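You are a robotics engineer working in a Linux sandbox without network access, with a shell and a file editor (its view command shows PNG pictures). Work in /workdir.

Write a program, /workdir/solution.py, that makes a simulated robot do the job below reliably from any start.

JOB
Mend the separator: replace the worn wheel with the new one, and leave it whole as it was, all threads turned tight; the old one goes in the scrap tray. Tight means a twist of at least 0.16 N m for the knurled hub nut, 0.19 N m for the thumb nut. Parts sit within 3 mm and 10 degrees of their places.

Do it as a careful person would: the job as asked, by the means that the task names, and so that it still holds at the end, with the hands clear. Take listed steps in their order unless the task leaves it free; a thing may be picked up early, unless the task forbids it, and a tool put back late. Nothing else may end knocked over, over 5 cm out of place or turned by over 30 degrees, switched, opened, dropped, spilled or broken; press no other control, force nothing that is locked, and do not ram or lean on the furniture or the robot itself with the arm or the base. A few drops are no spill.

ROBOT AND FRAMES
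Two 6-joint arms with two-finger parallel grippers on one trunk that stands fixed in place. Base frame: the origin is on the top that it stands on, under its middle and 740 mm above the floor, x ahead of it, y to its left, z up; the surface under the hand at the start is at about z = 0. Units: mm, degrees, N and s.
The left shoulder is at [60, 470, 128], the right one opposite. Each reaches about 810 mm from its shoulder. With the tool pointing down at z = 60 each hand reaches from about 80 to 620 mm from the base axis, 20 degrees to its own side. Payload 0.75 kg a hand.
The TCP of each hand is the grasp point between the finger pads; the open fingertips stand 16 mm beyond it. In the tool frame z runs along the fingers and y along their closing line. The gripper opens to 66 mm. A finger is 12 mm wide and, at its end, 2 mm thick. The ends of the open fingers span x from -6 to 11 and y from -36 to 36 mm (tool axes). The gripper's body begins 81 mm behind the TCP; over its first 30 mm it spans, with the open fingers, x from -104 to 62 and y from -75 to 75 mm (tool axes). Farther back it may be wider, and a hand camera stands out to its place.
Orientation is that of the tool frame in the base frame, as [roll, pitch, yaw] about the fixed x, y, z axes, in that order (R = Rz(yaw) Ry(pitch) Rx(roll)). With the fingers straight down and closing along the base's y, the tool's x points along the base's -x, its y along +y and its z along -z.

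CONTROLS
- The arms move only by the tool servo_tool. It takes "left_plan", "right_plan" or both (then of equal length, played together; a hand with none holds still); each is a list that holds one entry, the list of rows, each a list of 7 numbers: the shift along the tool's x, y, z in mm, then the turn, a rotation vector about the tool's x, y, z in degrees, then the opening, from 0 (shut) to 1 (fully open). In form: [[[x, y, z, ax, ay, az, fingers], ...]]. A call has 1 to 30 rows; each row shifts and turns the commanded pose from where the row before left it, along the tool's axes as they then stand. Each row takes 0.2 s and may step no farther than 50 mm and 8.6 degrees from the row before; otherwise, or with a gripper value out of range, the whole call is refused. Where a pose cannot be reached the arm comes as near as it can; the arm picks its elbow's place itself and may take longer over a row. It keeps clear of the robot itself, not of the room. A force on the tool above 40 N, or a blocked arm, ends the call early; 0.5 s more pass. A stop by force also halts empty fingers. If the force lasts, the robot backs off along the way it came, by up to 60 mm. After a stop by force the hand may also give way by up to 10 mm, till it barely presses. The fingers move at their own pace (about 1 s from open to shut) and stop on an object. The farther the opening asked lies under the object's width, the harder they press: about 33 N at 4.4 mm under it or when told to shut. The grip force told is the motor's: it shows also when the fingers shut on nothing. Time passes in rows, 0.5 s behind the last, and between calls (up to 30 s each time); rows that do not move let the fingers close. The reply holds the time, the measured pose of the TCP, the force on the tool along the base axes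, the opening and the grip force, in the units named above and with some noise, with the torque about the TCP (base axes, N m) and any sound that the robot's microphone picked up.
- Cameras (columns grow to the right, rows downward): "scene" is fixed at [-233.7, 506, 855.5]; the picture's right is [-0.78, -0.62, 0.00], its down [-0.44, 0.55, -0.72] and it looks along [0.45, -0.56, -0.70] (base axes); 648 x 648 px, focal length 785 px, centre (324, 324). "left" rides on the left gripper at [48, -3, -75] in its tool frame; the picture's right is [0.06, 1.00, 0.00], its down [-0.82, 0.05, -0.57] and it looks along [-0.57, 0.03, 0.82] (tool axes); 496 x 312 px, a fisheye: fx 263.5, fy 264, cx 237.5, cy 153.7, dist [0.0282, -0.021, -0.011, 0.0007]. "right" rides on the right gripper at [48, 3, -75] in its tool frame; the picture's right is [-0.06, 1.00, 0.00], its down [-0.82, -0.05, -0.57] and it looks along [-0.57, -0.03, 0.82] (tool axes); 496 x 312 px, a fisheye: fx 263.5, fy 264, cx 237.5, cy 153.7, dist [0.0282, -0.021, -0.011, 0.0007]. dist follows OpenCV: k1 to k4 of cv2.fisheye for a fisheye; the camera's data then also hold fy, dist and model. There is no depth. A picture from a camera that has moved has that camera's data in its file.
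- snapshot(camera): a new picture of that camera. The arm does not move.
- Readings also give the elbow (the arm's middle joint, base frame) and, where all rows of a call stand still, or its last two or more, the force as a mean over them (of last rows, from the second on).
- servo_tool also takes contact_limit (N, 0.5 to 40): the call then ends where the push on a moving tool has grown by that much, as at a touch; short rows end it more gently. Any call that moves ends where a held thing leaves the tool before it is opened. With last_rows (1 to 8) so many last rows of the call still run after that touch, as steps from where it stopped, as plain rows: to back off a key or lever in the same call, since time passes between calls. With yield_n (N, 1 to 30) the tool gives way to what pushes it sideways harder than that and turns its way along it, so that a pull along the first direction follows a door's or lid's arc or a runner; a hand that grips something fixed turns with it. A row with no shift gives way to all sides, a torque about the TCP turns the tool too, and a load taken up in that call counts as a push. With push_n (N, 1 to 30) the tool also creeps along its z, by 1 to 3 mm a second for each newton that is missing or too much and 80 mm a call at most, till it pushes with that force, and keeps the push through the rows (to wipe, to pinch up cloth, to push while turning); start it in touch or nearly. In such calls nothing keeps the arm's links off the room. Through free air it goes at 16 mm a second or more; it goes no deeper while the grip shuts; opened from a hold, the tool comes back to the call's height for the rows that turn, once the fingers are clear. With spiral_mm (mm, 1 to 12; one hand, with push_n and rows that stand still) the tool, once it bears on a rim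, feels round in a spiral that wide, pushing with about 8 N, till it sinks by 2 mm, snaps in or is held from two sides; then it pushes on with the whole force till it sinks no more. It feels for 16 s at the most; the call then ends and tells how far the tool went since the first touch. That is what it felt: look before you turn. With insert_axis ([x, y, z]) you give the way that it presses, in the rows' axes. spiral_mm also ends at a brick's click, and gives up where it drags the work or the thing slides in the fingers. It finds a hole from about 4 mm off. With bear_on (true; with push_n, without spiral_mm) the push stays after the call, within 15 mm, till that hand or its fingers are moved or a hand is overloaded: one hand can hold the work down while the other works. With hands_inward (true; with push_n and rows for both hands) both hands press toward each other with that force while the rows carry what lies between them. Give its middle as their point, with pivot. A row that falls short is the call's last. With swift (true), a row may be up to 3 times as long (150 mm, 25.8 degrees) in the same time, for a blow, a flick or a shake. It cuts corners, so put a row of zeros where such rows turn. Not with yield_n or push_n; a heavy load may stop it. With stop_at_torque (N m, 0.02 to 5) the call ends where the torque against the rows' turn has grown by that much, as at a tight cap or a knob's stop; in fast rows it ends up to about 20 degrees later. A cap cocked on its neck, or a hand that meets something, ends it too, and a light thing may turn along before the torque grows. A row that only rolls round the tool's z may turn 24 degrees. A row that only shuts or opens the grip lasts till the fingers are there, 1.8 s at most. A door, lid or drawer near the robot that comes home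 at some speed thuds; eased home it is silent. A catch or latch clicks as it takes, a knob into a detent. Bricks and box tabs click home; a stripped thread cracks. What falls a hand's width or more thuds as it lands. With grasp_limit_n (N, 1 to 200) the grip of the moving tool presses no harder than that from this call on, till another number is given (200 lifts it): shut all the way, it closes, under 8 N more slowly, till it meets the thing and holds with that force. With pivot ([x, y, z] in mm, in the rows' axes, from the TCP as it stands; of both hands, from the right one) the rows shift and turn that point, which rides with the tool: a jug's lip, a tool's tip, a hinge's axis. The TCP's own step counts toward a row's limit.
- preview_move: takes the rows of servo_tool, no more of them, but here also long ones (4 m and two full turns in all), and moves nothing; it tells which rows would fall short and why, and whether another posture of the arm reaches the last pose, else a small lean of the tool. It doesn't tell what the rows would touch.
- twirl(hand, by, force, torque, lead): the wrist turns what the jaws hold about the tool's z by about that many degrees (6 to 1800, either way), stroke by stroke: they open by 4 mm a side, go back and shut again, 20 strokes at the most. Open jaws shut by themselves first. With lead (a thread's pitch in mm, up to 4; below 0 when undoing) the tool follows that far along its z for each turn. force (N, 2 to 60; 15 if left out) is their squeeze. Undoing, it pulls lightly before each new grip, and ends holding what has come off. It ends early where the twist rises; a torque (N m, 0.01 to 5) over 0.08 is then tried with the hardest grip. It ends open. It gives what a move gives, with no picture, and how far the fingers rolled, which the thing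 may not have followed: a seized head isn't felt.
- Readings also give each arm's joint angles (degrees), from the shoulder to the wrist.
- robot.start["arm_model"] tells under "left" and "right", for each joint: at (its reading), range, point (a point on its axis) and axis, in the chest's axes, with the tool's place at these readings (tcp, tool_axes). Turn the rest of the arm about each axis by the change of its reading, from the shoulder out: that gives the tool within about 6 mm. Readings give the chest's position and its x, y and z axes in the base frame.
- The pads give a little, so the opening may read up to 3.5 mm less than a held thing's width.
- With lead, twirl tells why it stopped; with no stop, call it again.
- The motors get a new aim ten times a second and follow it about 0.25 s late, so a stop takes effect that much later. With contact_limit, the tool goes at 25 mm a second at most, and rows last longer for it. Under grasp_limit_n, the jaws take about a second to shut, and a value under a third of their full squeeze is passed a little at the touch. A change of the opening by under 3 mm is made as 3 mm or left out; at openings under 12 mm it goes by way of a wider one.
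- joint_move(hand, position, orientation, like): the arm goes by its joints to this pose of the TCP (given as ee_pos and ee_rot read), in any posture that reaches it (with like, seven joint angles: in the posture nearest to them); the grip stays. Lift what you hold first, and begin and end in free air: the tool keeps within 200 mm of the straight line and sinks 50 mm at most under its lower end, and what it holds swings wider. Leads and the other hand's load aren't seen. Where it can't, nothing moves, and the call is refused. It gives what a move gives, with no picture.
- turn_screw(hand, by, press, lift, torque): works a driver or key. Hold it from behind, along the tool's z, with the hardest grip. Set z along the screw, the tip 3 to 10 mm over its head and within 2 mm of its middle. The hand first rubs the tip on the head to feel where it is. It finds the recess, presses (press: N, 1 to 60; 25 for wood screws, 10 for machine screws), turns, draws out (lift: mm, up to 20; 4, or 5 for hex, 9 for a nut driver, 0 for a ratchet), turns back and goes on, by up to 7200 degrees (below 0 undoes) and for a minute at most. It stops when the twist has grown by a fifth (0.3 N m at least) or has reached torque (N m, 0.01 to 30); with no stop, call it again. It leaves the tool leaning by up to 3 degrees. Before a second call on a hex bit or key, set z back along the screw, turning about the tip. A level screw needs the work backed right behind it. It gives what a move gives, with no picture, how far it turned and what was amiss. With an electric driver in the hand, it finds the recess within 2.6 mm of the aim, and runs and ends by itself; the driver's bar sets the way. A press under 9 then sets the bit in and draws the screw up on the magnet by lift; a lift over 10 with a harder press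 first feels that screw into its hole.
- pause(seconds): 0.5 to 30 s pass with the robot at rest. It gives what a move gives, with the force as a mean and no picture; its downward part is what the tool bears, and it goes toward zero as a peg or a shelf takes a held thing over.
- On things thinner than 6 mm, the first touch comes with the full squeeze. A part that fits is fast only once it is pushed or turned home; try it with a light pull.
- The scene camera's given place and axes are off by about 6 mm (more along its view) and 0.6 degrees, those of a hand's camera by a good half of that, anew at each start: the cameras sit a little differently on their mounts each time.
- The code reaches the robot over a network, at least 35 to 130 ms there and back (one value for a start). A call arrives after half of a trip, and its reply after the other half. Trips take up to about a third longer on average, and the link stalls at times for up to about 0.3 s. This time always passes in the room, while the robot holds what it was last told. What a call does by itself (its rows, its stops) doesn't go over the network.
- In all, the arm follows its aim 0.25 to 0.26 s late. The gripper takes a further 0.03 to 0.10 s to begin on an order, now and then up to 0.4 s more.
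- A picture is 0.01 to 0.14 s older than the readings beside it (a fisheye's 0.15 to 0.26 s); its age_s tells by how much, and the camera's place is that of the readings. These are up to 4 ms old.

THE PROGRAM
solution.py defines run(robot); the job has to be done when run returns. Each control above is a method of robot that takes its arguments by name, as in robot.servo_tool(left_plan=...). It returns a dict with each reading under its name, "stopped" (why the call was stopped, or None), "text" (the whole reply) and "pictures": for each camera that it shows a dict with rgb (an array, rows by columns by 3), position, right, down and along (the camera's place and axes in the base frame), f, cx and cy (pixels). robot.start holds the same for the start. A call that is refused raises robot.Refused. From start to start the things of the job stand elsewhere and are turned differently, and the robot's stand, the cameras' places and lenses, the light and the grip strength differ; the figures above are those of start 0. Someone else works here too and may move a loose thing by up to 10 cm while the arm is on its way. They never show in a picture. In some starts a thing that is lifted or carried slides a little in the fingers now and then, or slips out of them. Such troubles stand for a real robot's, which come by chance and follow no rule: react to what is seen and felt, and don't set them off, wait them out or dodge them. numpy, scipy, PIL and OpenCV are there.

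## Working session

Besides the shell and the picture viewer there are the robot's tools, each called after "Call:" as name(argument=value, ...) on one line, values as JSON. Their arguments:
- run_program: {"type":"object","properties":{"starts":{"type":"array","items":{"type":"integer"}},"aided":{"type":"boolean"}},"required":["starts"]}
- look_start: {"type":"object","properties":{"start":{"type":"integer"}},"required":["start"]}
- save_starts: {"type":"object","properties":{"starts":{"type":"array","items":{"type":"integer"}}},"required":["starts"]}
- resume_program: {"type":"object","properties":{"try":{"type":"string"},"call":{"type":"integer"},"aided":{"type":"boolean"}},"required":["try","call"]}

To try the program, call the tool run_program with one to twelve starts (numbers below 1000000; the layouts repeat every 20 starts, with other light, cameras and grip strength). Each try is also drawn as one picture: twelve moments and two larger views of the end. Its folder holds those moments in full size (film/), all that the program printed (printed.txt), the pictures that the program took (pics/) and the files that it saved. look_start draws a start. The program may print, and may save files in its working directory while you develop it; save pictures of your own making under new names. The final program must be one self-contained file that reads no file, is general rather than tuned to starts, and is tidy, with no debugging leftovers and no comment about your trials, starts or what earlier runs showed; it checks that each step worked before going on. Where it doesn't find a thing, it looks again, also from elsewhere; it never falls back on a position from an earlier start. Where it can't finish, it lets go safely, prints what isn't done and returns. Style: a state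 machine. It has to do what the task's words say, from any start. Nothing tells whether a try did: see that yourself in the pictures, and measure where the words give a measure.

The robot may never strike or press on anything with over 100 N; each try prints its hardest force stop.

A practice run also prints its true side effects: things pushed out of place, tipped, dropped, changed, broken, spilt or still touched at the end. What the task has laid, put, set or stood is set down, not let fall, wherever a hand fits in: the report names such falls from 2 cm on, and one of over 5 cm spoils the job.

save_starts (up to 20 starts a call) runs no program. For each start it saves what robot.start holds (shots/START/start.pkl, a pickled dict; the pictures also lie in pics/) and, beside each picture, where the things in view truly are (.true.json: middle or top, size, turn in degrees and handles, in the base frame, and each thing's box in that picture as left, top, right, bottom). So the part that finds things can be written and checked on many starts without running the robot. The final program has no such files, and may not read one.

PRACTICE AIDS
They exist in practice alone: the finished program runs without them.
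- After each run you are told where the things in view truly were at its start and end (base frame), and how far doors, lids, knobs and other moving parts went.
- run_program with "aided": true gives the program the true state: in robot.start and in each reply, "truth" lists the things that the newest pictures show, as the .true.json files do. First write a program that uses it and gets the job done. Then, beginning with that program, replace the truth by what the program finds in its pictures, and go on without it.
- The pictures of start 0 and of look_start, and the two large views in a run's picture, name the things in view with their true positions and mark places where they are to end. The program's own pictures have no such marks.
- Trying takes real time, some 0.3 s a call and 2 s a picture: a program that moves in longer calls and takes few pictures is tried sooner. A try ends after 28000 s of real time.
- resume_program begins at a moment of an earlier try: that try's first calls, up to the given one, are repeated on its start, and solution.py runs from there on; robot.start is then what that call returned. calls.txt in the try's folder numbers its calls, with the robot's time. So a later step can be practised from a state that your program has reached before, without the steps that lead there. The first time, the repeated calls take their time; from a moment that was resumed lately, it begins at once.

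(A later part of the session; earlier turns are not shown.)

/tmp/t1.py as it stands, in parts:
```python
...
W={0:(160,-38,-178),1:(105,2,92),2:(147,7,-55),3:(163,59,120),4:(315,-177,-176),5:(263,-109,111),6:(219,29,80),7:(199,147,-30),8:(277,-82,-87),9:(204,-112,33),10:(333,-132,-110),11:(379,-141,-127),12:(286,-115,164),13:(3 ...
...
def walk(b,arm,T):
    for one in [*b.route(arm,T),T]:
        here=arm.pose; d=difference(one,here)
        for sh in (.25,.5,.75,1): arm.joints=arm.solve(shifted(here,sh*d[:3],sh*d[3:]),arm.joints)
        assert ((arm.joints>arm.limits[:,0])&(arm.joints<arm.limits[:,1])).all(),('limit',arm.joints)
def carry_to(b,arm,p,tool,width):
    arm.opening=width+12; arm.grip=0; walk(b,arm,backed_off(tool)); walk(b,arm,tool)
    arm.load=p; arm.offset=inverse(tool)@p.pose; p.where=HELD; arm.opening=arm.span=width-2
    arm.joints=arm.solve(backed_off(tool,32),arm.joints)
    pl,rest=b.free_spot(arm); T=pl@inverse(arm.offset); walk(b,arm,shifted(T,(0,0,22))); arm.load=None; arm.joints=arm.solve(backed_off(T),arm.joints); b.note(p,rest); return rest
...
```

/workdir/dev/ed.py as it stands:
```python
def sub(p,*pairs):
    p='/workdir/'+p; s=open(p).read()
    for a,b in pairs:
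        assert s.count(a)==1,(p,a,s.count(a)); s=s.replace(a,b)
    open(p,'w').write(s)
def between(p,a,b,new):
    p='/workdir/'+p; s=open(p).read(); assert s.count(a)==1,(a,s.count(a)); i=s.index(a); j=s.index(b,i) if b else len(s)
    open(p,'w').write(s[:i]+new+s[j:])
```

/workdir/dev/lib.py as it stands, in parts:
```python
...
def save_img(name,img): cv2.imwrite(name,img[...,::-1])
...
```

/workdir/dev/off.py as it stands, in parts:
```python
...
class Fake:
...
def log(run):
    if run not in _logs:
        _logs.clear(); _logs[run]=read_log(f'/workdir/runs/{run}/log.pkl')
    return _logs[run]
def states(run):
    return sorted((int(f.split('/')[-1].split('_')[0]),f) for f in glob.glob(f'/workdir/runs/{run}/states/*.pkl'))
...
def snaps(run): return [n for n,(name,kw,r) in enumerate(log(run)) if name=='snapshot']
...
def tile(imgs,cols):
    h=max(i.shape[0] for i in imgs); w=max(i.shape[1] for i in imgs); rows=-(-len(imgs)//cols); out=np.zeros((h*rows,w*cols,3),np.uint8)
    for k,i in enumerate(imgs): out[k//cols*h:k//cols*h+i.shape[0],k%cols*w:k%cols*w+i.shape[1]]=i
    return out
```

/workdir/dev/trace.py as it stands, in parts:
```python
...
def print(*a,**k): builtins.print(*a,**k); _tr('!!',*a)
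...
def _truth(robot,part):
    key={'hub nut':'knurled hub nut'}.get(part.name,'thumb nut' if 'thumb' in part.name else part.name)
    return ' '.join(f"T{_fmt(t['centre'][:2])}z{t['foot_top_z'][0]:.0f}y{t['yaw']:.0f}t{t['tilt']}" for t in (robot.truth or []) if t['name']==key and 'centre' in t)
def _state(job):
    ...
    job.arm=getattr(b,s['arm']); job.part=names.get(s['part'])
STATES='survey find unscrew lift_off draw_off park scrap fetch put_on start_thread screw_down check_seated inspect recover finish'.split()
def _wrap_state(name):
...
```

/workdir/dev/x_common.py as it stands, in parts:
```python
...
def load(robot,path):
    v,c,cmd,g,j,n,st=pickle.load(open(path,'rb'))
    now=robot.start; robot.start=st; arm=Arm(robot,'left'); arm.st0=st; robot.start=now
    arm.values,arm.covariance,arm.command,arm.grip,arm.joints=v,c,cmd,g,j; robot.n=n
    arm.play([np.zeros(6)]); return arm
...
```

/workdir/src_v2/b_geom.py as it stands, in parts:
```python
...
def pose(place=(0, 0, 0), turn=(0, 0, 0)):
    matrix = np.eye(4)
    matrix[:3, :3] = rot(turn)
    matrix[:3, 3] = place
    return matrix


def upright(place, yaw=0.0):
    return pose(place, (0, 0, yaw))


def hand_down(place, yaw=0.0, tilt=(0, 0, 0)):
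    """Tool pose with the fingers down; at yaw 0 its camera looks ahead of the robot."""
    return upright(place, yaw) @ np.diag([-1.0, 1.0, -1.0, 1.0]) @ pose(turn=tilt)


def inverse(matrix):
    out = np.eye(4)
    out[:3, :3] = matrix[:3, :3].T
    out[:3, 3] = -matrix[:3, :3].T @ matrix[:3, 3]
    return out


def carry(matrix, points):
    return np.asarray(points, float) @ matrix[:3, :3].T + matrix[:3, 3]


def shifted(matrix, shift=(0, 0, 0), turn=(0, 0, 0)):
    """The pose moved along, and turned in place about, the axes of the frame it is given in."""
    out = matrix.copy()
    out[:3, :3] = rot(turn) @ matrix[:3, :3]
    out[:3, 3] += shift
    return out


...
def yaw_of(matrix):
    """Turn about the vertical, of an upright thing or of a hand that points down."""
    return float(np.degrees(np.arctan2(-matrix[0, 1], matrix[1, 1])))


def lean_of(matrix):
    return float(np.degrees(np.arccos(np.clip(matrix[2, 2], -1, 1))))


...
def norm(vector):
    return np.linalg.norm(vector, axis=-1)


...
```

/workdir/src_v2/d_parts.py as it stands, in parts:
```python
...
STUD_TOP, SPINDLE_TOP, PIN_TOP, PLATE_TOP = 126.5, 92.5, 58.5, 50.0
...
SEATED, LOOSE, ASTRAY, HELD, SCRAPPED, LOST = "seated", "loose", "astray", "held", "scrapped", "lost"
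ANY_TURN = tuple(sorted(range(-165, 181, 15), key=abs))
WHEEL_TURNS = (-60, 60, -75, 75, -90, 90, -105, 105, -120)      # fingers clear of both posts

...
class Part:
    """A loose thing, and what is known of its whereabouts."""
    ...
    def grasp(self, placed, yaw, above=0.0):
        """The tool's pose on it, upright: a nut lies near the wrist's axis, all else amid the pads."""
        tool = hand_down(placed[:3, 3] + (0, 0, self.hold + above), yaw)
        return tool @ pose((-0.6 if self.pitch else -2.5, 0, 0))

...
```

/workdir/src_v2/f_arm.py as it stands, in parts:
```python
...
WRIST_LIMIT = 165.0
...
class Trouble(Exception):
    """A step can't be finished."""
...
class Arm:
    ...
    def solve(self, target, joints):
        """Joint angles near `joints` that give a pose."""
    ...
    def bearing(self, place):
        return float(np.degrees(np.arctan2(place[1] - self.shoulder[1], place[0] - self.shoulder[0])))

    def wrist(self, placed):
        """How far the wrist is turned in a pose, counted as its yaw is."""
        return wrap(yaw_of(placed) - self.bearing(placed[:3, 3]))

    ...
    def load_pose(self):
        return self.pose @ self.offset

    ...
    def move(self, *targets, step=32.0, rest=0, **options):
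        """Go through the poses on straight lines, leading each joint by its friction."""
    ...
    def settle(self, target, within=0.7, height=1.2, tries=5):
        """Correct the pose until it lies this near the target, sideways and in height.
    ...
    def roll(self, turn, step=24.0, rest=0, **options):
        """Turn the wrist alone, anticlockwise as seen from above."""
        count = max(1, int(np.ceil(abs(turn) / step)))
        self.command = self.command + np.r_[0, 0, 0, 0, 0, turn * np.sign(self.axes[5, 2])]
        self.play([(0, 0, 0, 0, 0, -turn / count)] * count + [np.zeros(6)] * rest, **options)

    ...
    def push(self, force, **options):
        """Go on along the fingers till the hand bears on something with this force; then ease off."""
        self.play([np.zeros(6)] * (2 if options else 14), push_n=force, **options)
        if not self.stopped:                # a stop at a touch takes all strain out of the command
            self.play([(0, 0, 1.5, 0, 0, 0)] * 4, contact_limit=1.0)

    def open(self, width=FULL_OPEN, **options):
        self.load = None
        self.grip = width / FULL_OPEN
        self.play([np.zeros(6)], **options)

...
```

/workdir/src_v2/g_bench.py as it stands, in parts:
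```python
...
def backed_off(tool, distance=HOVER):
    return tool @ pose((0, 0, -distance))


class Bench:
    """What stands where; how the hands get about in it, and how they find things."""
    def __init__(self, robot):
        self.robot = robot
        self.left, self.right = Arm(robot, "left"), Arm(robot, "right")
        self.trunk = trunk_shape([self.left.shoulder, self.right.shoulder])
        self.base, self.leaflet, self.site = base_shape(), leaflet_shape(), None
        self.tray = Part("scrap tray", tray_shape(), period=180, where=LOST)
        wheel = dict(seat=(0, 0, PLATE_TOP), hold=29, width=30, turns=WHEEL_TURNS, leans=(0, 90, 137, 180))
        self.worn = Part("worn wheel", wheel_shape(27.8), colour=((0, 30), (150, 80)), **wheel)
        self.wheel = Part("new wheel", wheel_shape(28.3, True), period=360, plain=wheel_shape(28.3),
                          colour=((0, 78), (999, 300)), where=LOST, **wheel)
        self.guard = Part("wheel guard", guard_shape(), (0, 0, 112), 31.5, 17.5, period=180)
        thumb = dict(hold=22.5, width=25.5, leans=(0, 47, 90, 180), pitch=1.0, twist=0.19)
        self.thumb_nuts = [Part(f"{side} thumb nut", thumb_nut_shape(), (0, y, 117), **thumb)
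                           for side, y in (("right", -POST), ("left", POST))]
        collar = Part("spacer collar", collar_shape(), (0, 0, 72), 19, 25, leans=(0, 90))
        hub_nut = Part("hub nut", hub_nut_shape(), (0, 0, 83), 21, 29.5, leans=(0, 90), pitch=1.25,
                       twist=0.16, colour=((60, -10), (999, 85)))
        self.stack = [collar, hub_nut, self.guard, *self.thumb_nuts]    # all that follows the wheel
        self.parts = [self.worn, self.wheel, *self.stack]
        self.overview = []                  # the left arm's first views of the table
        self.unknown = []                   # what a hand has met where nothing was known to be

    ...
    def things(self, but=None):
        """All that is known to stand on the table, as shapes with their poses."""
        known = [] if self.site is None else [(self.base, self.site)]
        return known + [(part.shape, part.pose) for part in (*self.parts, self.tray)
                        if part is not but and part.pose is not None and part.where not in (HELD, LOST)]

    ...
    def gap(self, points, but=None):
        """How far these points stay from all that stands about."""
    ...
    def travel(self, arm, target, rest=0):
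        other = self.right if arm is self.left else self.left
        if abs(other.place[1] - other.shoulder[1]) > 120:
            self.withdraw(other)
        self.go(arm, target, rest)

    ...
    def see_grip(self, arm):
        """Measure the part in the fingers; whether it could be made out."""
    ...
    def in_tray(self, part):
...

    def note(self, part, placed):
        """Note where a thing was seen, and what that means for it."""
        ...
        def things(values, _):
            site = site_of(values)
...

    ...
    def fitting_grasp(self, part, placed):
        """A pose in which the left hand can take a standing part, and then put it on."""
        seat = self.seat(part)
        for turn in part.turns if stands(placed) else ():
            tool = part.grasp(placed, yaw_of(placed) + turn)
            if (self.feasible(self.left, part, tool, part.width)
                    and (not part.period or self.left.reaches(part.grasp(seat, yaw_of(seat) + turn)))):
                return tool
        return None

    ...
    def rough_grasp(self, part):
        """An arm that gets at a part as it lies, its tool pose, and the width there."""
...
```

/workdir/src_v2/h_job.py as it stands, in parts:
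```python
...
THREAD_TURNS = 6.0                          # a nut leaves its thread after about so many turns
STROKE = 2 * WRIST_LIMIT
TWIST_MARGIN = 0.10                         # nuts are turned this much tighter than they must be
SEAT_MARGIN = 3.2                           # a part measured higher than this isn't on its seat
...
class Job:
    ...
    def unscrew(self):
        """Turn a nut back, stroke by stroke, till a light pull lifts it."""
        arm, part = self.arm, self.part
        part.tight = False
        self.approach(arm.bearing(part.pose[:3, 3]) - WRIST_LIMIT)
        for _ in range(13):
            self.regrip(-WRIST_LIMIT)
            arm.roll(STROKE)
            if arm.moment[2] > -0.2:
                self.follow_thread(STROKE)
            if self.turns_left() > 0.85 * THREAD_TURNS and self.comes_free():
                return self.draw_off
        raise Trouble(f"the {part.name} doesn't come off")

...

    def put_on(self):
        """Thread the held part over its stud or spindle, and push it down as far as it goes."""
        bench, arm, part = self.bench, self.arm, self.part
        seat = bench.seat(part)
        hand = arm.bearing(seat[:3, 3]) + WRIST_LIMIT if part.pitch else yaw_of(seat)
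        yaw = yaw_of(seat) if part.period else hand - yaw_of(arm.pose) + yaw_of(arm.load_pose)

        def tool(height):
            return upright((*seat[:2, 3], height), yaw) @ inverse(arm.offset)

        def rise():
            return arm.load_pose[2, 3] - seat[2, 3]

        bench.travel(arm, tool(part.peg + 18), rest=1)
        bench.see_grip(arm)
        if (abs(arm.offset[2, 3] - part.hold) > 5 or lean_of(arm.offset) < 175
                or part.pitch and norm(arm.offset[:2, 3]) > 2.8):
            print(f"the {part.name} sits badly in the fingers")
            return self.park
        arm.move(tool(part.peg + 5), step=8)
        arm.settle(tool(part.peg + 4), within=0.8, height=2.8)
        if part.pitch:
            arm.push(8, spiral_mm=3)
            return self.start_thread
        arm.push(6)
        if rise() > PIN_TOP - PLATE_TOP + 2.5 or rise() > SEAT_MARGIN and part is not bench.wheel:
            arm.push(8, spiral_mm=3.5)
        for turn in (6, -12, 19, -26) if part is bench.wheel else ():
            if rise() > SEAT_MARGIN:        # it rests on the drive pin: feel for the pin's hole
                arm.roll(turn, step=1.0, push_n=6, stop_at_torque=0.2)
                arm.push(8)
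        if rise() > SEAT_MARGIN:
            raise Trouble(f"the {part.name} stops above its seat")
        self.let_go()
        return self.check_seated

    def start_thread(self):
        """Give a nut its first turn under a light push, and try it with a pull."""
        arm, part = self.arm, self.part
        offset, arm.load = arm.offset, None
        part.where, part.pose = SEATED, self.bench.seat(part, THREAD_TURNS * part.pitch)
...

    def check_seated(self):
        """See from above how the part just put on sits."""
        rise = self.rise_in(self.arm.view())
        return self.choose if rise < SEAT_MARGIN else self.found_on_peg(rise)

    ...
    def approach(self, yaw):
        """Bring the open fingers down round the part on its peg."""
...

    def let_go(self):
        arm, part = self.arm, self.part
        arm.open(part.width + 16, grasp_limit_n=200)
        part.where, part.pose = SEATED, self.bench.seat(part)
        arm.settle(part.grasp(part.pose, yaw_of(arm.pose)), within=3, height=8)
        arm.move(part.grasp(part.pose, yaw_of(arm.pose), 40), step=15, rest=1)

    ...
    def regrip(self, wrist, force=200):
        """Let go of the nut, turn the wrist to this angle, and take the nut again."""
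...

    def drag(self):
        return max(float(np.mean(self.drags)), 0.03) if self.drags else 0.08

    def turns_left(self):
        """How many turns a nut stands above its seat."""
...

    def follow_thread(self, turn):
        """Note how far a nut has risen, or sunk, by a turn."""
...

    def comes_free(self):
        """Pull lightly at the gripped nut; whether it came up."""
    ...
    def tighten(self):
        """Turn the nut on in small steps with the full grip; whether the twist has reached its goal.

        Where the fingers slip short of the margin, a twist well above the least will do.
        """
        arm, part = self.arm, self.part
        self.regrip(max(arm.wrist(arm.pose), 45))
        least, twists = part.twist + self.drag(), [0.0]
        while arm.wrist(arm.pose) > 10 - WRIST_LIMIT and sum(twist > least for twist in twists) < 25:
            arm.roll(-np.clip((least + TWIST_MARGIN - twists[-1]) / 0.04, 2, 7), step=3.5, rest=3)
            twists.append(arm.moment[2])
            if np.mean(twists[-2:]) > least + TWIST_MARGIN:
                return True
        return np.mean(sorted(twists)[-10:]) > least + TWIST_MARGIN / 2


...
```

```bash
cd /workdir; for s in 3 4 12 17; do echo S$s; grep -B3 -A11 'slipped out' runs/014_start$s/trace.txt | grep -v 'lower\|settle' | cut -c1-220; done; grep -B8 -A6 'sits badly' runs/014_start10/trace.txt | cut -c1-220
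```

```text
S3
   shut [265] tcp [287.8,198.,20.5] w 91 op 28.8 F [-2.7,1.7,1.2] Mz -0.02 sq 32.6
   [266 servo_tool] stopped in row 4 (left hand): the held thing left the tool; the commanded pose is now the measured one
!! fetch: the hub nut has slipped out of the fingers
== recover [hub nut] call 267 t 532 cpu 49
== find [hub nut] call 269 t 536 cpu 50
   likely [271] hub nut -> [(np.float64(1.52), '[286.2,197.7,-0.6,0.,0.]'), (np.float64(1.03), '[321.5,23.7,75.4,-2.4,98.1]'), (np.float64(0.88), '[289.1,72.1,57.9,-1.1,31.5]')] T[284.,202.]z0y48t0 
   likely [273] hub nut -> [(np.float64(1.52), '[286.1,198.7,-0.7,0.,0.]'), (np.float64(0.93), '[299.9,193.9,13.3,160.6,86.8]'), (np.float64(0.83), '[284.3,199.3,14.8,-4.9,91.9]')] T[284.,202.]z0y48t0 
== fetch [hub nut] call 273 t 546 cpu 55
   sight [275] left hub nut -> [286.,198.7,-1.1,0.,0.] T[284.,202.]z0y48t0 sup 0.83 d[-0.2,0.,-0.4,-0.1,-0.2,-0.] | col[109.2,30.6]
   shut [280] tcp [286.5,198.8,20.] w 95 op 29.1 F [-2.2,2.2,1.] Mz 0.02 sq 33.1
== put_on [hub nut] call 281 t 558 cpu 56
   grip [283] True off [0.4,-0.1,21.1] at [332.2,56.3,109.4,63.,0.4] T[332.,61.]z109y111t1 sup 0.84 d[-0.1,-0.,-0.2,0.2,0.4,0.] | sup 0.83 d[0.,-0.1,-0.,-0.,0.1,0.]
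S4
== park [hub nut] call 208 t 435 cpu 51
   spot [204.1,-19.1,0.,-154.,0.] rest [204.1,-19.1,0.,-154.,0.]
   [210 servo_tool] stopped in row 12 (left hand): the held thing left the tool; the commanded pose is now the measured one
!! park: the hub nut has slipped out of the fingers
== recover [hub nut] call 211 t 448 cpu 53
== find [hub nut] call 213 t 452 cpu 53
   likely [215] hub nut -> [(np.float64(1.52), '[207.2,-21.8,-0.6,0.,0.]'), (np.float64(1.03), '[326.6,17.6,74.3,106.8,89.8]'), (np.float64(0.97), '[283.,45.,56.7,30.2,28.9]')] T[212.,-22.]z0y-90t0 
   likely [217] hub nut -> [(np.float64(1.44), '[207.1,-21.8,-0.8,0.,0.]'), (np.float64(0.89), '[221.1,-25.2,13.5,164.9,88.3]'), (np.float64(0.89), '[205.5,-21.9,13.4,-1.3,90.3]')] T[212.,-22.]z0y-90t0 
== lift_off [spacer collar] call 217 t 464 cpu 61
   shut [225] tcp [329.,60.3,91.9] w 57 op 23.7 F [-0.3,3.,2.6] Mz -0.02 sq 32.7
== draw_off [spacer collar] call 225 t 476 cpu 61
== park [spacer collar] call 226 t 478 cpu 61
   spot [304.1,200.9,0.,90.2,0.] rest [304.1,200.9,0.,90.2,0.]
S12
   shut [264] tcp [219.4,104.3,26.3] w -82 op 28.6 F [0.2,1.5,5.2] Mz 0.06 sq 33.1
== put_on [new wheel] call 265 t 573 cpu 65
   [266 servo_tool] stopped in row 6 (left hand): the held thing left the tool; the commanded pose is now the measured one
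!! put_on: the new wheel has slipped out of the fingers
== recover [new wheel] call 267 t 577 cpu 66
== find [new wheel] call 269 t 580 cpu 66
   likely [271] new wheel -> [(np.float64(1.55), '[221.2,106.9,-2.1,144.6,0.]'), (np.float64(1.41), '[222.1,107.,14.8,0.6,165.2]'), (np.float64(0.97), '[219.6,108.4,26.9,-96.2,150.8]')] T[210.,102.]z0y55t0 
   likely [273] new wheel -> [(np.float64(1.5), '[221.8,107.1,-2.3,147.9,0.]'), (np.float64(1.35), '[222.8,107.1,14.7,0.2,165.4]'), (np.float64(0.7), '[218.1,107.6,27.9,-39.,151.2]')] T[210.,102.]z0y55t0 
== fetch [new wheel] call 273 t 602 cpu 84
   sight [275] left new wheel -> [222.,106.7,-1.6,146.,0.] T[210.,102.]z0y55t0 sup 0.77 d[0.1,-0.2,0.5,0.8,0.1,0.1] | sup 0.70 d[0.,-0.2,0.1,0.,0.,0.5] | col[79.2,103.5]
   shut [278] tcp [222.,108.8,27.7] w 151 op 28.4 F [0.1,-0.6,6.3] Mz -0.03 sq 33.0
== put_on [new wheel] call 279 t 617 cpu 85
   grip [281] True off [2.2,0.2,29.6] at [341.5,66.9,107.5,2.,0.2] T[329.,61.]z108y-89t1 sup 0.71 d[0.1,0.1,-0.4,-0.6,-0.7,0.8] | sup 0.70 d[0.,0.2,-0.3,-0.5,-0.5,0.8]
S17
   spot [216.6,62.8,0.,161.5,0.] rest [216.6,62.8,0.,161.5,0.]
   grip [34] True off [2.,-0.1,28.3] at [219.6,63.,19.2,157.9,0.3] T[215.,62.]z19y68t1 sup 0.62 d[-0.7,0.1,-0.6,0.3,1.1,0.8] | sup 0.63 d[-0.5,0.1,-0.3,0.1,0.6,1.]
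   [35 servo_tool] stopped in row 6 (right hand): the held thing left the tool; the commanded pose is now the measured one
!! park: the new wheel has slipped out of the fingers
== recover [new wheel] call 36 t 92 cpu 32
== find [new wheel] call 38 t 96 cpu 32
   likely [42] new wheel -> [(np.float64(1.53), '[220.5,63.7,-2.2,159.8,0.]'), (np.float64(1.41), '[221.,64.,15.9,0.4,165.5]'), (np.float64(0.82), '[217.4,61.4,25.1,79.3,140.9]')] T[214.,61.]z0y68t0 
   likely [44] new wheel -> [(np.float64(1.51), '[221.,63.5,-2.2,156.7,0.]'), (np.float64(1.23), '[221.5,63.7,15.5,0.1,165.8]'), (np.float64(0.89), '[217.5,64.6,27.1,-97.5,148.9]')] T[214.,61.]z0y68t0 
   note new wheel astray
== fetch [new wheel] call 44 t 135 cpu 68
   sight [46] left new wheel -> [221.3,63.,-2.3,157.7,0.] T[214.,61.]z0y68t0 sup 0.73 d[0.1,-0.5,-0.2,-0.3,0.4,-0.1] | sup 0.71 d[0.1,0.,0.1,-0.,0.,-1.5] | col[72.,102.6]
   note new wheel astray
   shut [54] tcp [217.7,61.6,27.1] w -103 op 28.5 F [-0.6,7.6,16.6] Mz 0.03 sq 32.7
--
   shut [293] tcp [184.8,98.8,26.4] w -104 op 28.5 F [0.3,-0.8,5.4] Mz -0.04 sq 33.1
== put_on [new wheel] call 294 t 644 cpu 113
   [295 servo_tool] stopped in row 13 (left hand): the held thing left the tool; the commanded pose is now the measured one
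!! put_on: the new wheel has slipped out of the fingers
== recover [new wheel] call 296 t 649 cpu 114
== find [new wheel] call 298 t 652 cpu 114
   likely [300] new wheel -> [(np.float64(1.55), '[220.5,92.2,-2.2,-78.8,0.]'), (np.float64(1.28), '[220.7,92.4,17.9,0.,178.6]'), (np.float64(0.94), '[219.3,91.3,26.4,100.7,147.4]')] T[214.,90.]z0y-171t0 
   likely [302] new wheel -> [(np.float64(1.44), '[221.,91.9,-2.4,-78.8,0.]'), (np.float64(1.23), '[220.5,92.2,19.,-0.7,164.6]'), (np.float64(0.77), '[217.1,92.7,27.3,-35.9,145.2]')] T[214.,90.]z0y-171t0 
== fetch [new wheel] call 302 t 675 cpu 136
   sight [304] left new wheel -> [220.9,91.5,-2.2,-81.2,0.] T[214.,90.]z0y-171t0 sup 0.69 d[-0.3,-0.5,-0.1,-0.6,0.4,-0.2] | sup 0.68 d[0.1,0.1,0.2,-0.,0.,0.3] | col[67.9,104.4]
   shut [312] tcp [218.9,89.5,26.9] w -74 op 28.5 F [-1.8,6.7,15.5] Mz -0.14 sq 32.8
== put_on [new wheel] call 313 t 700 cpu 138
   grip [315] True off [3.4,-0.,28.7] at [336.6,64.,110.1,1.,0.9] T[329.,61.]z111y-89t0 sup 0.69 d[-0.1,0.3,0.5,-0.9,-0.8,0.6] | sup 0.69 d[-0.1,0.3,0.4,-0.7,-0.6,0.6]
   seated wheel guard -> 0.5963861450855603 T[330.,59.]z112y-90t0 sup 1.00 d[0.3,-0.8,0.6,-0.1,-0.6,0.1]
== fetch [right thumb nut] call 365 t 757 cpu 66
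   sight [367] left right thumb nut -> [247.4,198.8,0.2,119.,0.] T[208.,161.]z0y-136t0 T[245.,202.]z0y-180t0 sup 0.81 d[0.2,-0.2,0.3,0.2,0.1,-0.] | col[61.4,18.8]
   lower [369] tcp [246.8,198.4,22.8] w 144 op 37.2 F [0.1,-0.6,1.] Mz -0.01 err [-0.6,-1.1,0.,-0.1,0.2,-0.2]
   settle [374] err [-1.1,0.8,-0.5,0.5,0.1,-0.]
   shut [375] tcp [246.,201.3,21.6] w 144 op 24.9 F [0.5,0.,2.8] Mz 0.02 sq 32.8
== put_on [right thumb nut] call 376 t 773 cpu 67
   grip [378] True off [3.5,0.1,21.3] at [329.2,2.9,146.1,135.,0.5] T[208.,161.]z0y-136t0 T[329.,6.]z145y-163t0 sup 0.95 d[0.2,-1.1,0.1,-0.9,-0.4,-0.] | sup 0.95 d[0.1,-0.8,-0.,-0.2,-0.1,-0.]
!! the right thumb nut sits badly in the fingers
== park [right thumb nut] call 378 t 778 cpu 68
   spot [210.6,97.1,0.,-59.6,0.] rest [210.6,97.1,0.,-59.6,0.]
   grip [381] True off [3.5,0.1,21.4] at [209.7,99.6,20.2,-59.5,0.7] T[208.,161.]z0y-136t0 T[208.,102.]z20y2t1 sup 0.95 d[-0.,0.3,0.2,1.1,0.1,0.] | sup 0.95 d[-0.,-0.,-0.,0.3,0.,0.]
   lower [382] tcp [208.3,96.6,21.8] w -22 op 24.9 F [0.1,-1.1,2.5] Mz -0.01 load [208.3,99.9,0.4] STOP err [-2.2,2.6,8.3,0.3,0.2,-0.1]
   sight [385] left right thumb nut -> [207.9,99.6,0.1,-59.6,0.] T[208.,161.]z0y-136t0 T[207.,102.]z0y2t0 sup 0.97 d[-0.4,-0.2,0.1,0.1,-0.,-0.] | col[45.3,12.7]
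== fetch [right thumb nut] call 385 t 793 cpu 70
```

```bash
cd /workdir; grep -c '== find' runs/01[34]_start*/trace.txt | tr '\n' ' '; echo; grep -n 'sight.*-> None\|note .* lost' runs/01[34]_start*/trace.txt | cut -c1-240; cat > /tmp/t4.py <<'E'
from off import *
import os
for d in sorted(glob.glob('/workdir/runs/01[34]_start*')):
    run=os.path.basename(d); last={}; ev=[]
    with open(d+'/log.pkl','rb') as f:
        n=-1; S=states(run)
        while True:
            try: name,kw,r=pickle.load(f)
            except EOFError: break
            n+=1
            for t in r.get('truth') or []:
                if 'centre' not in t or t['name']=='thumb nut': continue
                c=np.r_[t['centre'][:2],t['foot_top_z'][0]]
                st=[f_ for k,f_ in S if k<n]
                if t['name'] in last:
                    m,c0=last[t['name']]
                    held=any(pickle.load(open(f_,'rb'))[1]['part']==t['name'].replace('knurled ','') and f_.split('_',2)[2].split('/')[-1].split('_',1)[1][:-4] in('park','put_on','scrap','recover') for k,f_ in S if m-6<=k<=n)
                    if norm(c-c0)>4 and not held: ev.append((t['name'],m,n,c0.round().tolist(),c.round().tolist()))
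                last[t['name']]=(n,c)
    print(run,ev)
E
dev/py /tmp/t4.py
```

```text
runs/013_start0/trace.txt:2 runs/013_start13/trace.txt:5 runs/013_start5/trace.txt:2 runs/013_start9/trace.txt:2 runs/014_start10/trace.txt:2 runs/014_start12/trace.txt:4 runs/014_start14/trace.txt:3 runs/014_start16/trace.txt:2 runs/014_start17/trace.txt:5 runs/014_start19/trace.txt:3 runs/014_start2/trace.txt:3 runs/014_start3/trace.txt:3 runs/014_start4/trace.txt:3 runs/014_start6/trace.txt:2 runs/014_start7/trace.txt:2 runs/014_start8/trace.txt:2 
runs/014_start12/trace.txt:179:   sight [294] left spacer collar -> None T[235.,227.]z0y14t0 sup 0.02 d[0.5,0.,0.,-0.,0.,0.] | col[99.2,25.]
runs/014_start12/trace.txt:180:   note spacer collar lost
runs/014_start14/trace.txt:14:   sight [28] right new wheel -> None T[223.,-138.]z0y-148t0 sup 0.09 d[-0.9,-0.3,-0.1,-0.1,-0.,0.] | col[66.3,65.9]
runs/014_start14/trace.txt:15:   note new wheel lost
runs/014_start17/trace.txt:162:   sight [284] left new wheel -> None T[179.,96.]z0y155t0 sup 0.17 d[0.2,-0.6,-0.1,-0.1,0.,0.] | col[70.9,103.2]
runs/014_start17/trace.txt:163:   note new wheel lost
runs/014_start19/trace.txt:156:   sight [272] left spacer collar -> None T[374.,163.]z0y1t0 sup 0.06 d[2.2,-0.7,0.1,-0.,0.,0.] | col[108.4,25.3]
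runs/014_start19/trace.txt:157:   note spacer collar lost
runs/014_start2/trace.txt:127:   sight [211] left new wheel -> None T[134.,-60.]z0y-73t0 sup 0.08 d[1.8,-2.1,0.,0.1,0.,0.] | col[119.2,29.8]
runs/014_start2/trace.txt:128:   note new wheel lostTraceback (most recent call last):
  File "/tmp/t4.py", line 17, in <module>
    held=any(pickle.load(open(f_,'rb'))[1]['part']==t['name'].replace('knurled ','') and f_.split('_',2)[2].split('/')[-1].split('_',1)[1][:-4] in('park','put_on','scrap','recover') for k,f_ in S if m-6<=k<=n)
  File "/tmp/t4.py", line 17, in <genexpr>
    held=any(pickle.load(open(f_,'rb'))[1]['part']==t['name'].replace('knurled ','') and f_.split('_',2)[2].split('/')[-1].split('_',1)[1][:-4] in('park','put_on','scrap','recover') for k,f_ in S if m-6<=k<=n)
                                                                                         ~~~~~~~~~~~~~~~~~~~~~~~~~~~~~~~~~~~~~~~~~~~~~~^^^
IndexError: list index out of range
```

```bash
cd /workdir; cat > /tmp/e.py <<'E'
from ed import *
between('src/h_job.py','    def put_on(self):','    def check_seated(self):','''    def put_on(self):
        """Thread the held part over its stud or spindle; where it lands on the tip, feel for the way."""
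        bench, arm, part = self.bench, self.arm, self.part
        bench.travel(arm, self.over_peg(18), rest=1)
        for attempt in range(4):
            bench.see_grip(arm)
            if (abs(arm.offset[2, 3] - part.hold) > 5 or lean_of(arm.offset) < 175
                    or part.pitch and norm(arm.offset[:2, 3]) > 2.8):
                print(f"the {part.name} sits badly in the fingers")
                return self.park
            arm.move(self.over_peg(5), step=8)
            arm.settle(self.over_peg(4), within=0.8, height=2.8)
            if attempt or part.pitch:
                arm.push(8, spiral_mm=3)
            else:
                arm.push(6)
            if part.pitch:
                return self.start_thread
            if arm.load_pose[2, 3] < part.peg - 4:
                return self.press_home
            arm.move(self.over_peg(18), step=5, rest=1)
        raise Trouble(f"the {part.name} doesn't go on")

    def press_home(self):
        """Work a part down to its seat. Turning it to and fro lets the wheel find the drive pin."""
        bench, arm, part = self.bench, self.arm, self.part

        def rise():
            return arm.load_pose[2, 3] - part.seat[2]

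        if rise() > SEAT_MARGIN + (PIN_TOP - PLATE_TOP) * (part is bench.wheel):
            arm.push(8, spiral_mm=3)
        for turn in () if part is bench.guard else (6, -12, 19, -26):
            if rise() > SEAT_MARGIN:
                arm.roll(turn, step=1.0, push_n=6, stop_at_torque=0.2)
                arm.push(8)
        if rise() > SEAT_MARGIN:
            raise Trouble(f"the {part.name} stops above its seat")
        self.let_go()
        return self.check_seated

    def start_thread(self):
        """Give a nut its first turn under a light push, and try it with a pull."""
        arm, part = self.arm, self.part
        offset, arm.load = arm.offset, None
        part.where, part.pose = SEATED, self.bench.seat(part, THREAD_TURNS * part.pitch)
        self.turn_nut(-WRIST_LIMIT - arm.wrist(arm.pose), step=16, push_n=5, stop_at_torque=0.15)
        if arm.stopped:
            print(f"the {part.name} is cocked on its thread")
            return self.unscrew
        if self.comes_free():
            arm.load, arm.offset, part.where = part, offset, HELD
            raise Trouble(f"the {part.name} hasn't taken its thread")
        self.follow_thread(-STROKE)
        return self.screw_down

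    def screw_down(self):
        """Run a nut down with a light grip till the twist rises; then turn it tight."""
        arm, part = self.arm, self.part
        if norm(arm.place - part.grasp(part.pose, 0)[:3, 3]) > 8:
            self.approach(arm.bearing(part.pose[:3, 3]) + WRIST_LIMIT)
        early = 0
        for _ in range(10):
            self.regrip(WRIST_LIMIT, force=14)
            self.turn_nut(-STROKE, step=20 if self.turns_left() > 2.5 else 11, stop_at_torque=0.1)
            self.follow_thread(arm.wrist(arm.pose) - WRIST_LIMIT)
            stiff = arm.stopped or arm.moment[2] > self.drag() + 0.1
            if stiff and self.turns_left() > 2:
                early += 1
                if early > 2:
                    break
            elif (stiff or self.turns_left() == 0) and self.tighten():
                part.tight = True
                self.let_go()
                return self.check_seated
        part.where = LOST
        raise Trouble(f"the {part.name} doesn't run down")

''')
sub('src/h_job.py',
('''            arm.roll(STROKE)
''','''            self.turn_nut(STROKE)
'''),
('''            arm.roll(-np.clip((least + TWIST_MARGIN - twists[-1]) / 0.04, 2, 7), step=3.5, rest=3)''','''            self.turn_nut(-np.clip((least + TWIST_MARGIN - twists[-1]) / 0.04, 2, 5), step=2.5, rest=3)'''),
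('''    def let_go(self):''','''    def over_peg(self, height):
        """The tool pose that holds the part over its peg: turned as it was, or a nut for a full stroke."""
        arm, part = self.arm, self.part
        seat = self.bench.seat(part)
        wound = arm.bearing(seat[:3, 3]) + WRIST_LIMIT - yaw_of(arm.pose) + yaw_of(arm.load_pose)
        placed = upright((*seat[:2, 3], part.peg + height), wound if part.pitch else yaw_of(seat))
        return placed @ inverse(arm.offset)

    def let_go(self):'''),
('''    def drag(self):''','''    def turn_nut(self, turn, **options):
        self.arm.roll(turn, **options)
        if self.arm.opening < self.part.width - 6:
            self.part.where = LOST
            raise Trouble(f"the fingers have slipped off the {self.part.name}")

    def drag(self):'''))
sub('src/g_bench.py',
('hold=29, width=30, turns=WHEEL_TURNS,','hold=30, width=30, turns=SIDE_TURNS,'),
('(0, 0, 72), 19, 25, leans=(0, 90))','(0, 0, 72), 19, 25, SIDE_TURNS, leans=(0, 90))'),
('(not part.period or self.left.reaches','(part.pitch or self.left.reaches'))
sub('src/d_parts.py',('WHEEL_TURNS = (-60, 60, -75, 75, -90, 90, -105, 105, -120)      #','SIDE_TURNS = (-60, 60, -75, 75, -90, 90, -105, 105, -120)       #'))
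sub('dev/trace.py',("put_on start_thread","put_on press_home start_thread"))
E
dev/py /tmp/e.py; python3 dev/build.py lib
cat > /tmp/t5.py <<'E'
# moved-part study
exec(open('/tmp/t1.py').read().split('for s,(x,y,yaw) in W.items()')[0])
import copy
rng=np.random.default_rng(int(sys.argv[1])); N=int(sys.argv[2])
for s in map(int,sys.argv[3:]):
    x,y,yaw=W[s]
    X=230 if s in(5,15,16) else 280 if s in (0,13) else 330
    b=Bench(Fake(pickle.load(open(f'shots/{s}/start.pkl','rb'))))
    b.site=upright((X,60,0)); b.tray.pose=upright((X+10,320,0)); b.tray.where=LOOSE
    for p in b.parts:
        if p.where==SEATED: p.pose=b.seat(p)
    def snap(): return [(p.where,p.pose) for p in b.parts],[(a.joints,a.opening,a.grip,a.load,a.offset) for a in(b.left,b.right)]
    def back(S):
        for p,v in zip(b.parts,S[0]): p.where,p.pose=v
        for a,v in zip((b.left,b.right),S[1]): a.joints,a.opening,a.grip,a.load,a.offset=v
    def study(p):
        S=snap(); res=Counter(); bad=[]
        for k in range(N):
            while True:
                back(S); a=rng.uniform(0,7); T=shifted(p.pose,rng.uniform(40,100)*np.array([np.cos(a),np.sin(a),0]),(0,0,rng.uniform(-40,40)))
                pts=carry(T,p.shape.corners); p.where=HELD
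                if min(sh.gap(carry(inverse(pl),pts)) for sh,pl in [(b.trunk,np.eye(4)),*b.things(p)])>15 and pts[:,0].max()<X+110 and not b.in_tray(Part('',p.shape,pose=T)): break
            try:
                b.note(p,T); tag=p.where[0]
                if p.where==ASTRAY:
                    arm,tool,width=b.rough_grasp(p); tag+=arm.side[0]
                    for _ in range(3):
                        carry_to(b,arm,p,tool,width)
                        if p.where==LOOSE: break
                        arm,tool,width=b.rough_grasp(p); tag+='+'
                    assert p.where==LOOSE,'stays astray'
                tool=b.fitting_grasp(p,p.pose); b.left.opening=p.width+16; b.left.grip=0; walk(b,b.left,backed_off(tool))
                res[tag]+=1
            except (Trouble,AssertionError) as e: res['X']+=1; bad.append(((T[:2,3]-(X,60)).round().astype(int).tolist(),str(e)[:24]))
        back(S); print(s,p.name,(p.pose[:2,3]-(X,60)).round(),dict(res),bad,flush=True)
    b.note(b.wheel,upright((x,y,0),yaw+90))
    if b.wheel.where==ASTRAY:
        study(b.wheel)
        arm,tool,width=b.rough_grasp(b.wheel); carry_to(b,arm,b.wheel,tool,width); walk(b,arm,hand_down((arm.shoulder[0] + 240, 0.93 * arm.shoulder[1], 270)))
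    arm=b.left
    for p in b.stack[::-1]: carry_to(b,arm,p,p.grasp(p.pose,p.turns[0]),p.width)
    b.worn.where=SCRAPPED; b.worn.pose=upright((X+10,320,4))
    for p in (b.wheel,*b.stack):
        study(p); p.where=SEATED; p.pose=b.seat(p); arm.joints=arm.solve(p.grasp(p.pose,0,60),arm.joints)
E
(dev/py /tmp/t5.py 1 20 19 0 15 > /tmp/t5a.txt 2>&1 &) ; (dev/py /tmp/t5.py 2 20 5 13 1 > /tmp/t5b.txt 2>&1 &); sleep 420; cat /tmp/t5a.txt /tmp/t5b.txt
```

```text
19 new wheel [  36. -195.] {'ar': 19, 'X': 1} [([81, -118], 'no hand gets at the new ')]
19 new wheel [-120.   20.] {'l': 20} []
19 spacer collar [  0. 140.] {'al': 8, 'X': 9, 'l': 3} [([94, 136], 'no hand gets at the spac'), ([77, 106], 'no hand gets at the spac'), ([88, 113], 'no hand gets at the spac'), ([90, 159], 'no hand gets at the spac'), ([85, 95], 'no hand gets at the spac'), ([62, 124], 'no hand gets at the spac'), ([78, 146], 'no hand gets at the spac'), ([67, 103], 'no hand gets at the spac'), ([92, 171], 'no hand gets at the spac')]
19 hub nut [-60. 140.] {'l': 16, 'al': 4} []
19 wheel guard [-200.  120.] {'l': 20} []
19 right thumb nut [-120.  -60.] {'ar': 3, 'l': 14, 'al': 3} []
19 left thumb nut [-120.  100.] {'al': 5, 'l': 15} []
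0 new wheel [-120.  -98.] {'l': 12, 'ar': 7, 'al': 1} []
5 new wheel [  33. -169.] {'ar': 20} []
5 new wheel [-120.   20.] {'al': 9, 'X': 1, 'l': 10} [([-214, 49], 'there is no clear way to')]
5 spacer collar [-40. 140.] {'l': 10, 'al': 8, 'X': 2} [([57, 154], 'no hand gets at the spac'), ([55, 153], 'no hand gets at the spac')]
5 hub nut [-100. -100.] {'al': 5, 'ar': 8, 'l': 7} []
5 wheel guard [-160.  180.] {'l': 11, 'al': 9} []
5 right thumb nut [-160.   80.] {'l': 14, 'al': 6} []
```

```bash
sleep 560; cat /tmp/t5a.txt /tmp/t5b.txt | sed "s/no hand gets at the [a-z ]*/NH/g; s/there is no clear way to/NW/g" | cut -c1-300
```

```text
19 new wheel [  36. -195.] {'ar': 19, 'X': 1} [([81, -118], 'NH')]
19 new wheel [-120.   20.] {'l': 20} []
19 spacer collar [  0. 140.] {'al': 8, 'X': 9, 'l': 3} [([94, 136], 'NH'), ([77, 106], 'NH'), ([88, 113], 'NH'), ([90, 159], 'NH'), ([85, 95], 'NH'), ([62, 124], 'NH'), ([78, 146], 'NH'), ([67, 103], 'NH'), ([92, 171], 'NH')]
19 hub nut [-60. 140.] {'l': 16, 'al': 4} []
19 wheel guard [-200.  120.] {'l': 20} []
19 right thumb nut [-120.  -60.] {'ar': 3, 'l': 14, 'al': 3} []
19 left thumb nut [-120.  100.] {'al': 5, 'l': 15} []
0 new wheel [-120.  -98.] {'l': 12, 'ar': 7, 'al': 1} []
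0 spacer collar [-40. 140.] {'al': 5, 'l': 15} []
0 hub nut [-120.  -20.] {'al': 5, 'l': 15} []
0 wheel guard [-200.   80.] {'l': 20} []
0 right thumb nut [-100.  100.] {'al': 4, 'l': 16} []
0 left thumb nut [-120.   40.] {'l': 12, 'al': 8} []
15 new wheel [ 13. 133.] {'al': 11, 'X': 7, 'l': 2} [([63, 115], 'NH'), ([66, 115], 'NH'), ([81, 130], 'NH'), ([73, 119], 'NH'), ([57, 118], 'NH'), ([78, 112], 'NH'), ([74, 113], 'NH')]
15 new wheel [-100.  100.] {'l': 16, 'al': 4} []
15 spacer collar [-40. 140.] {'l': 14, 'al': 6} []
15 hub nut [ -40. -140.] {'ar': 16, 'al': 2, 'l': 2} []
15 wheel guard [-160.  180.] {'l': 18, 'al': 2} []
15 right thumb nut [-100. -100.] {'ar': 8, 'al': 5, 'l': 7} []
5 new wheel [  33. -169.] {'ar': 20} []
5 new wheel [-120.   20.] {'al': 9, 'X': 1, 'l': 10} [([-214, 49], 'NW')]
5 spacer collar [-40. 140.] {'l': 10, 'al': 8, 'X': 2} [([57, 154], 'NH'), ([55, 153], 'NH')]
5 hub nut [-100. -100.] {'al': 5, 'ar': 8, 'l': 7} []
5 wheel guard [-160.  180.] {'l': 11, 'al': 9} []
5 right thumb nut [-160.   80.] {'l': 14, 'al': 6} []
5 left thumb nut [-100.  100.] {'al': 5, 'l': 14, 'ar': 1} []
13 new wheel [  97. -189.] {'ar': 20} []
13 new wheel [-140.  -20.] {'al': 7, 'l': 13} []
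13 spacer collar [-40. 140.] {'l': 14, 'al': 5, 'X': 1} [([56, 153], 'NH')]
13 hub nut [-100. -100.] {'l': 12, 'ar': 6, 'al': 2} []
13 wheel guard [-200.  100.] {'l': 20} []
13 right thumb nut [-100.  120.] {'l': 11, 'al': 9} []
13 left thumb nut [-120.   60.] {'l': 16, 'al': 4} []
1 new wheel [-225.  -58.] {'l': 18, 'al': 2} []
1 spacer collar [  0. 140.] {'X': 9, 'al': 7, 'l': 4} [([77, 141], 'NH'), ([68, 118], 'NH'), ([71, 100], 'NH'), ([96, 122], 'NH'), ([86, 104], 'NH'), ([79, 130], 'NH'), ([97, 137], 'NH'), ([95, 164], 'NH'), ([79, 144], 'NH')]
1 hub nut [-180.   40.] {'l': 17, 'al': 3} []
1 wheel guard [-140.  120.] {'l': 20} []
1 right thumb nut [-120.  -20.] {'l': 18, 'al': 2} []
```

```bash
cd /workdir; pkill -f t5.py; python3 - <<'E'
import json,glob
for s in range(20):
    X=230 if s in(5,15,16) else 280 if s in (0,13) else 330
    o=None
    for f in glob.glob(f'shots/{s}/pics/*.true.json')+glob.glob(f'shots/{s}/*.true.json'):
        d=json.load(open(f)); d=d if isinstance(d,list) else d.get('things',d)
        for t in d:
            if t['name']=='leaflet': o=t
    print(s,X,o and {k:v for k,v in o.items() if k not in('name','box')})
E
cat > /tmp/t6.py <<'E'
from off import *
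ims=[]
for run in ['014_start7','014_start2','014_start19','013_start0']:
    L=log(run); sn=snaps(run)
    ims.append(L[0][2]['pictures']['left']['rgb'])
    for n in (sn[0],sn[1]): ims.append(L[n][2]['pictures']['left']['rgb'])
save_img('/tmp/a.png',tile(ims,3))
E
dev/py /tmp/t6.py
```

```text
0 280 {'centre': [493.0, 24.0, 133.0], 'size': [420.0, 193.0, 265.0], 'yaw': -87.0, 'tilt': 0, 'foot_top_z': [0.0, 265.0]}
1 330 {'centre': [520.0, -7.0, 133.0], 'size': [420.0, 193.0, 265.0], 'yaw': -80.0, 'tilt': 0, 'foot_top_z': [0.0, 265.0]}
2 330 {'centre': [545.0, -63.0, 133.0], 'size': [420.0, 193.0, 265.0], 'yaw': -103.0, 'tilt': 0, 'foot_top_z': [0.0, 265.0]}
3 330 {'centre': [620.0, 167.0, 133.0], 'size': [420.0, 193.0, 265.0], 'yaw': -88.0, 'tilt': 0, 'foot_top_z': [0.0, 265.0]}
4 330 {'centre': [558.0, 136.0, 133.0], 'size': [420.0, 193.0, 265.0], 'yaw': -101.0, 'tilt': 0, 'foot_top_z': [0.0, 265.0]}
5 230 {'centre': [482.0, 100.0, 133.0], 'size': [420.0, 193.0, 265.0], 'yaw': -81.0, 'tilt': 0, 'foot_top_z': [0.0, 265.0]}
6 330 None
7 330 {'centre': [503.0, 10.0, 133.0], 'size': [420.0, 193.0, 265.0], 'yaw': -94.0, 'tilt': 0, 'foot_top_z': [0.0, 265.0]}
8 330 {'centre': [571.0, 66.0, 133.0], 'size': [420.0, 193.0, 265.0], 'yaw': -103.0, 'tilt': 0, 'foot_top_z': [0.0, 265.0]}
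9 330 {'centre': [582.0, 166.0, 133.0], 'size': [420.0, 193.0, 265.0], 'yaw': -96.0, 'tilt': 0, 'foot_top_z': [0.0, 265.0]}
10 330 {'centre': [571.0, -36.0, 133.0], 'size': [420.0, 193.0, 265.0], 'yaw': -101.0, 'tilt': 0, 'foot_top_z': [0.0, 265.0]}
11 330 {'centre': [581.0, 58.0, 133.0], 'size': [420.0, 193.0, 265.0], 'yaw': -88.0, 'tilt': 0, 'foot_top_z': [0.0, 265.0]}
12 330 {'centre': [596.0, 127.0, 133.0], 'size': [420.0, 193.0, 265.0], 'yaw': -95.0, 'tilt': 0, 'foot_top_z': [0.0, 265.0]}
13 280 None
14 330 {'centre': [571.0, 15.0, 133.0], 'size': [420.0, 193.0, 265.0], 'yaw': -77.0, 'tilt': 0, 'foot_top_z': [0.0, 265.0]}
15 230 {'centre': [507.0, 68.0, 133.0], 'size': [420.0, 193.0, 265.0], 'yaw': -88.0, 'tilt': 0, 'foot_top_z': [0.0, 265.0]}
16 230 {'centre': [493.0, 149.0, 133.0], 'size': [420.0, 193.0, 265.0], 'yaw': -82.0, 'tilt': 0, 'foot_top_z': [0.0, 265.0]}
17 330 {'centre': [577.0, 135.0, 133.0], 'size': [420.0, 193.0, 265.0], 'yaw': -83.0, 'tilt': 0, 'foot_top_z': [0.0, 265.0]}
18 330 None
19 330 {'centre': [576.0, 172.0, 133.0], 'size': [420.0, 193.0, 265.0], 'yaw': -78.0, 'tilt': 0, 'foot_top_z': [0.0, 265.0]}Traceback (most recent call last):
  File "/tmp/t6.py", line 6, in <module>
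    for n in (sn[0],sn[1]): ims.append(L[n][2]['pictures']['left']['rgb'])
                                       ~~~~~~~~~~~~~~~~~~~^^^^^^^^
KeyError: 'left'
```

View /tmp/a.png

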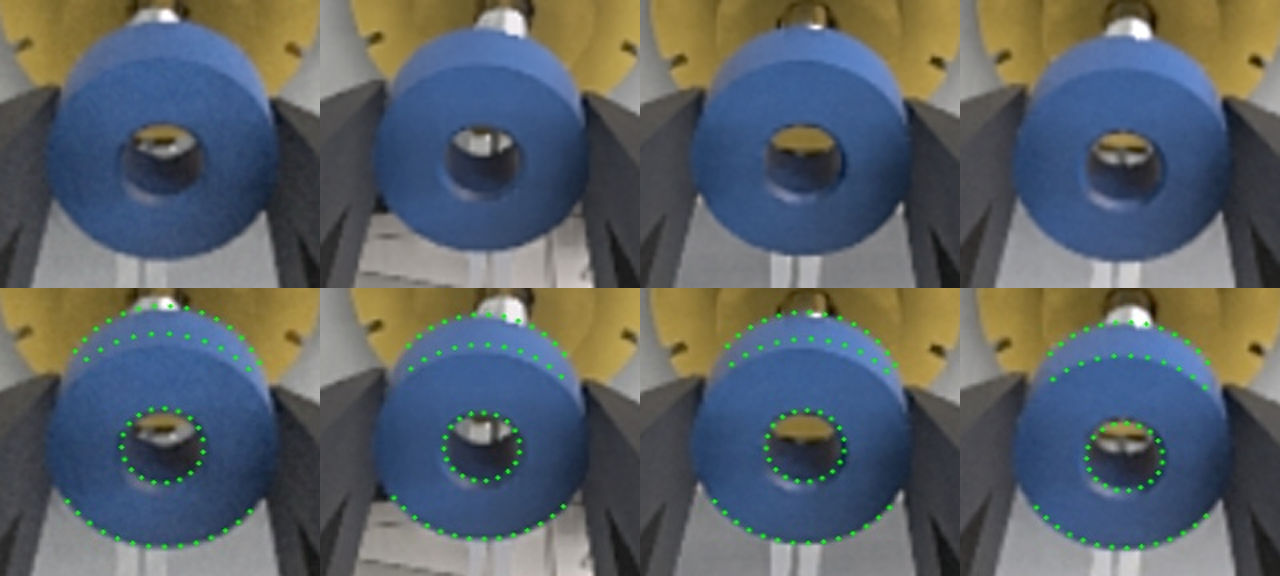

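```bash
cd /workdir; cat > /tmp/t6.py <<'E'
from off import *
ims=[]
for run in ['014_start7','014_start2','014_start19']:
    L=log(run); sn=[n for n in snaps(run) if 'left' in L[n][2]['pictures']]
    for n in (sn[0],sn[2]): ims.append(L[n][2]['pictures']['left']['rgb'])
    ims.append(L[0][2]['pictures']['scene']['rgb'][60:372,60:556])
save_img('/tmp/a.png',tile(ims,3))
E
dev/py /tmp/t6.py
```

```text
(no output)
```

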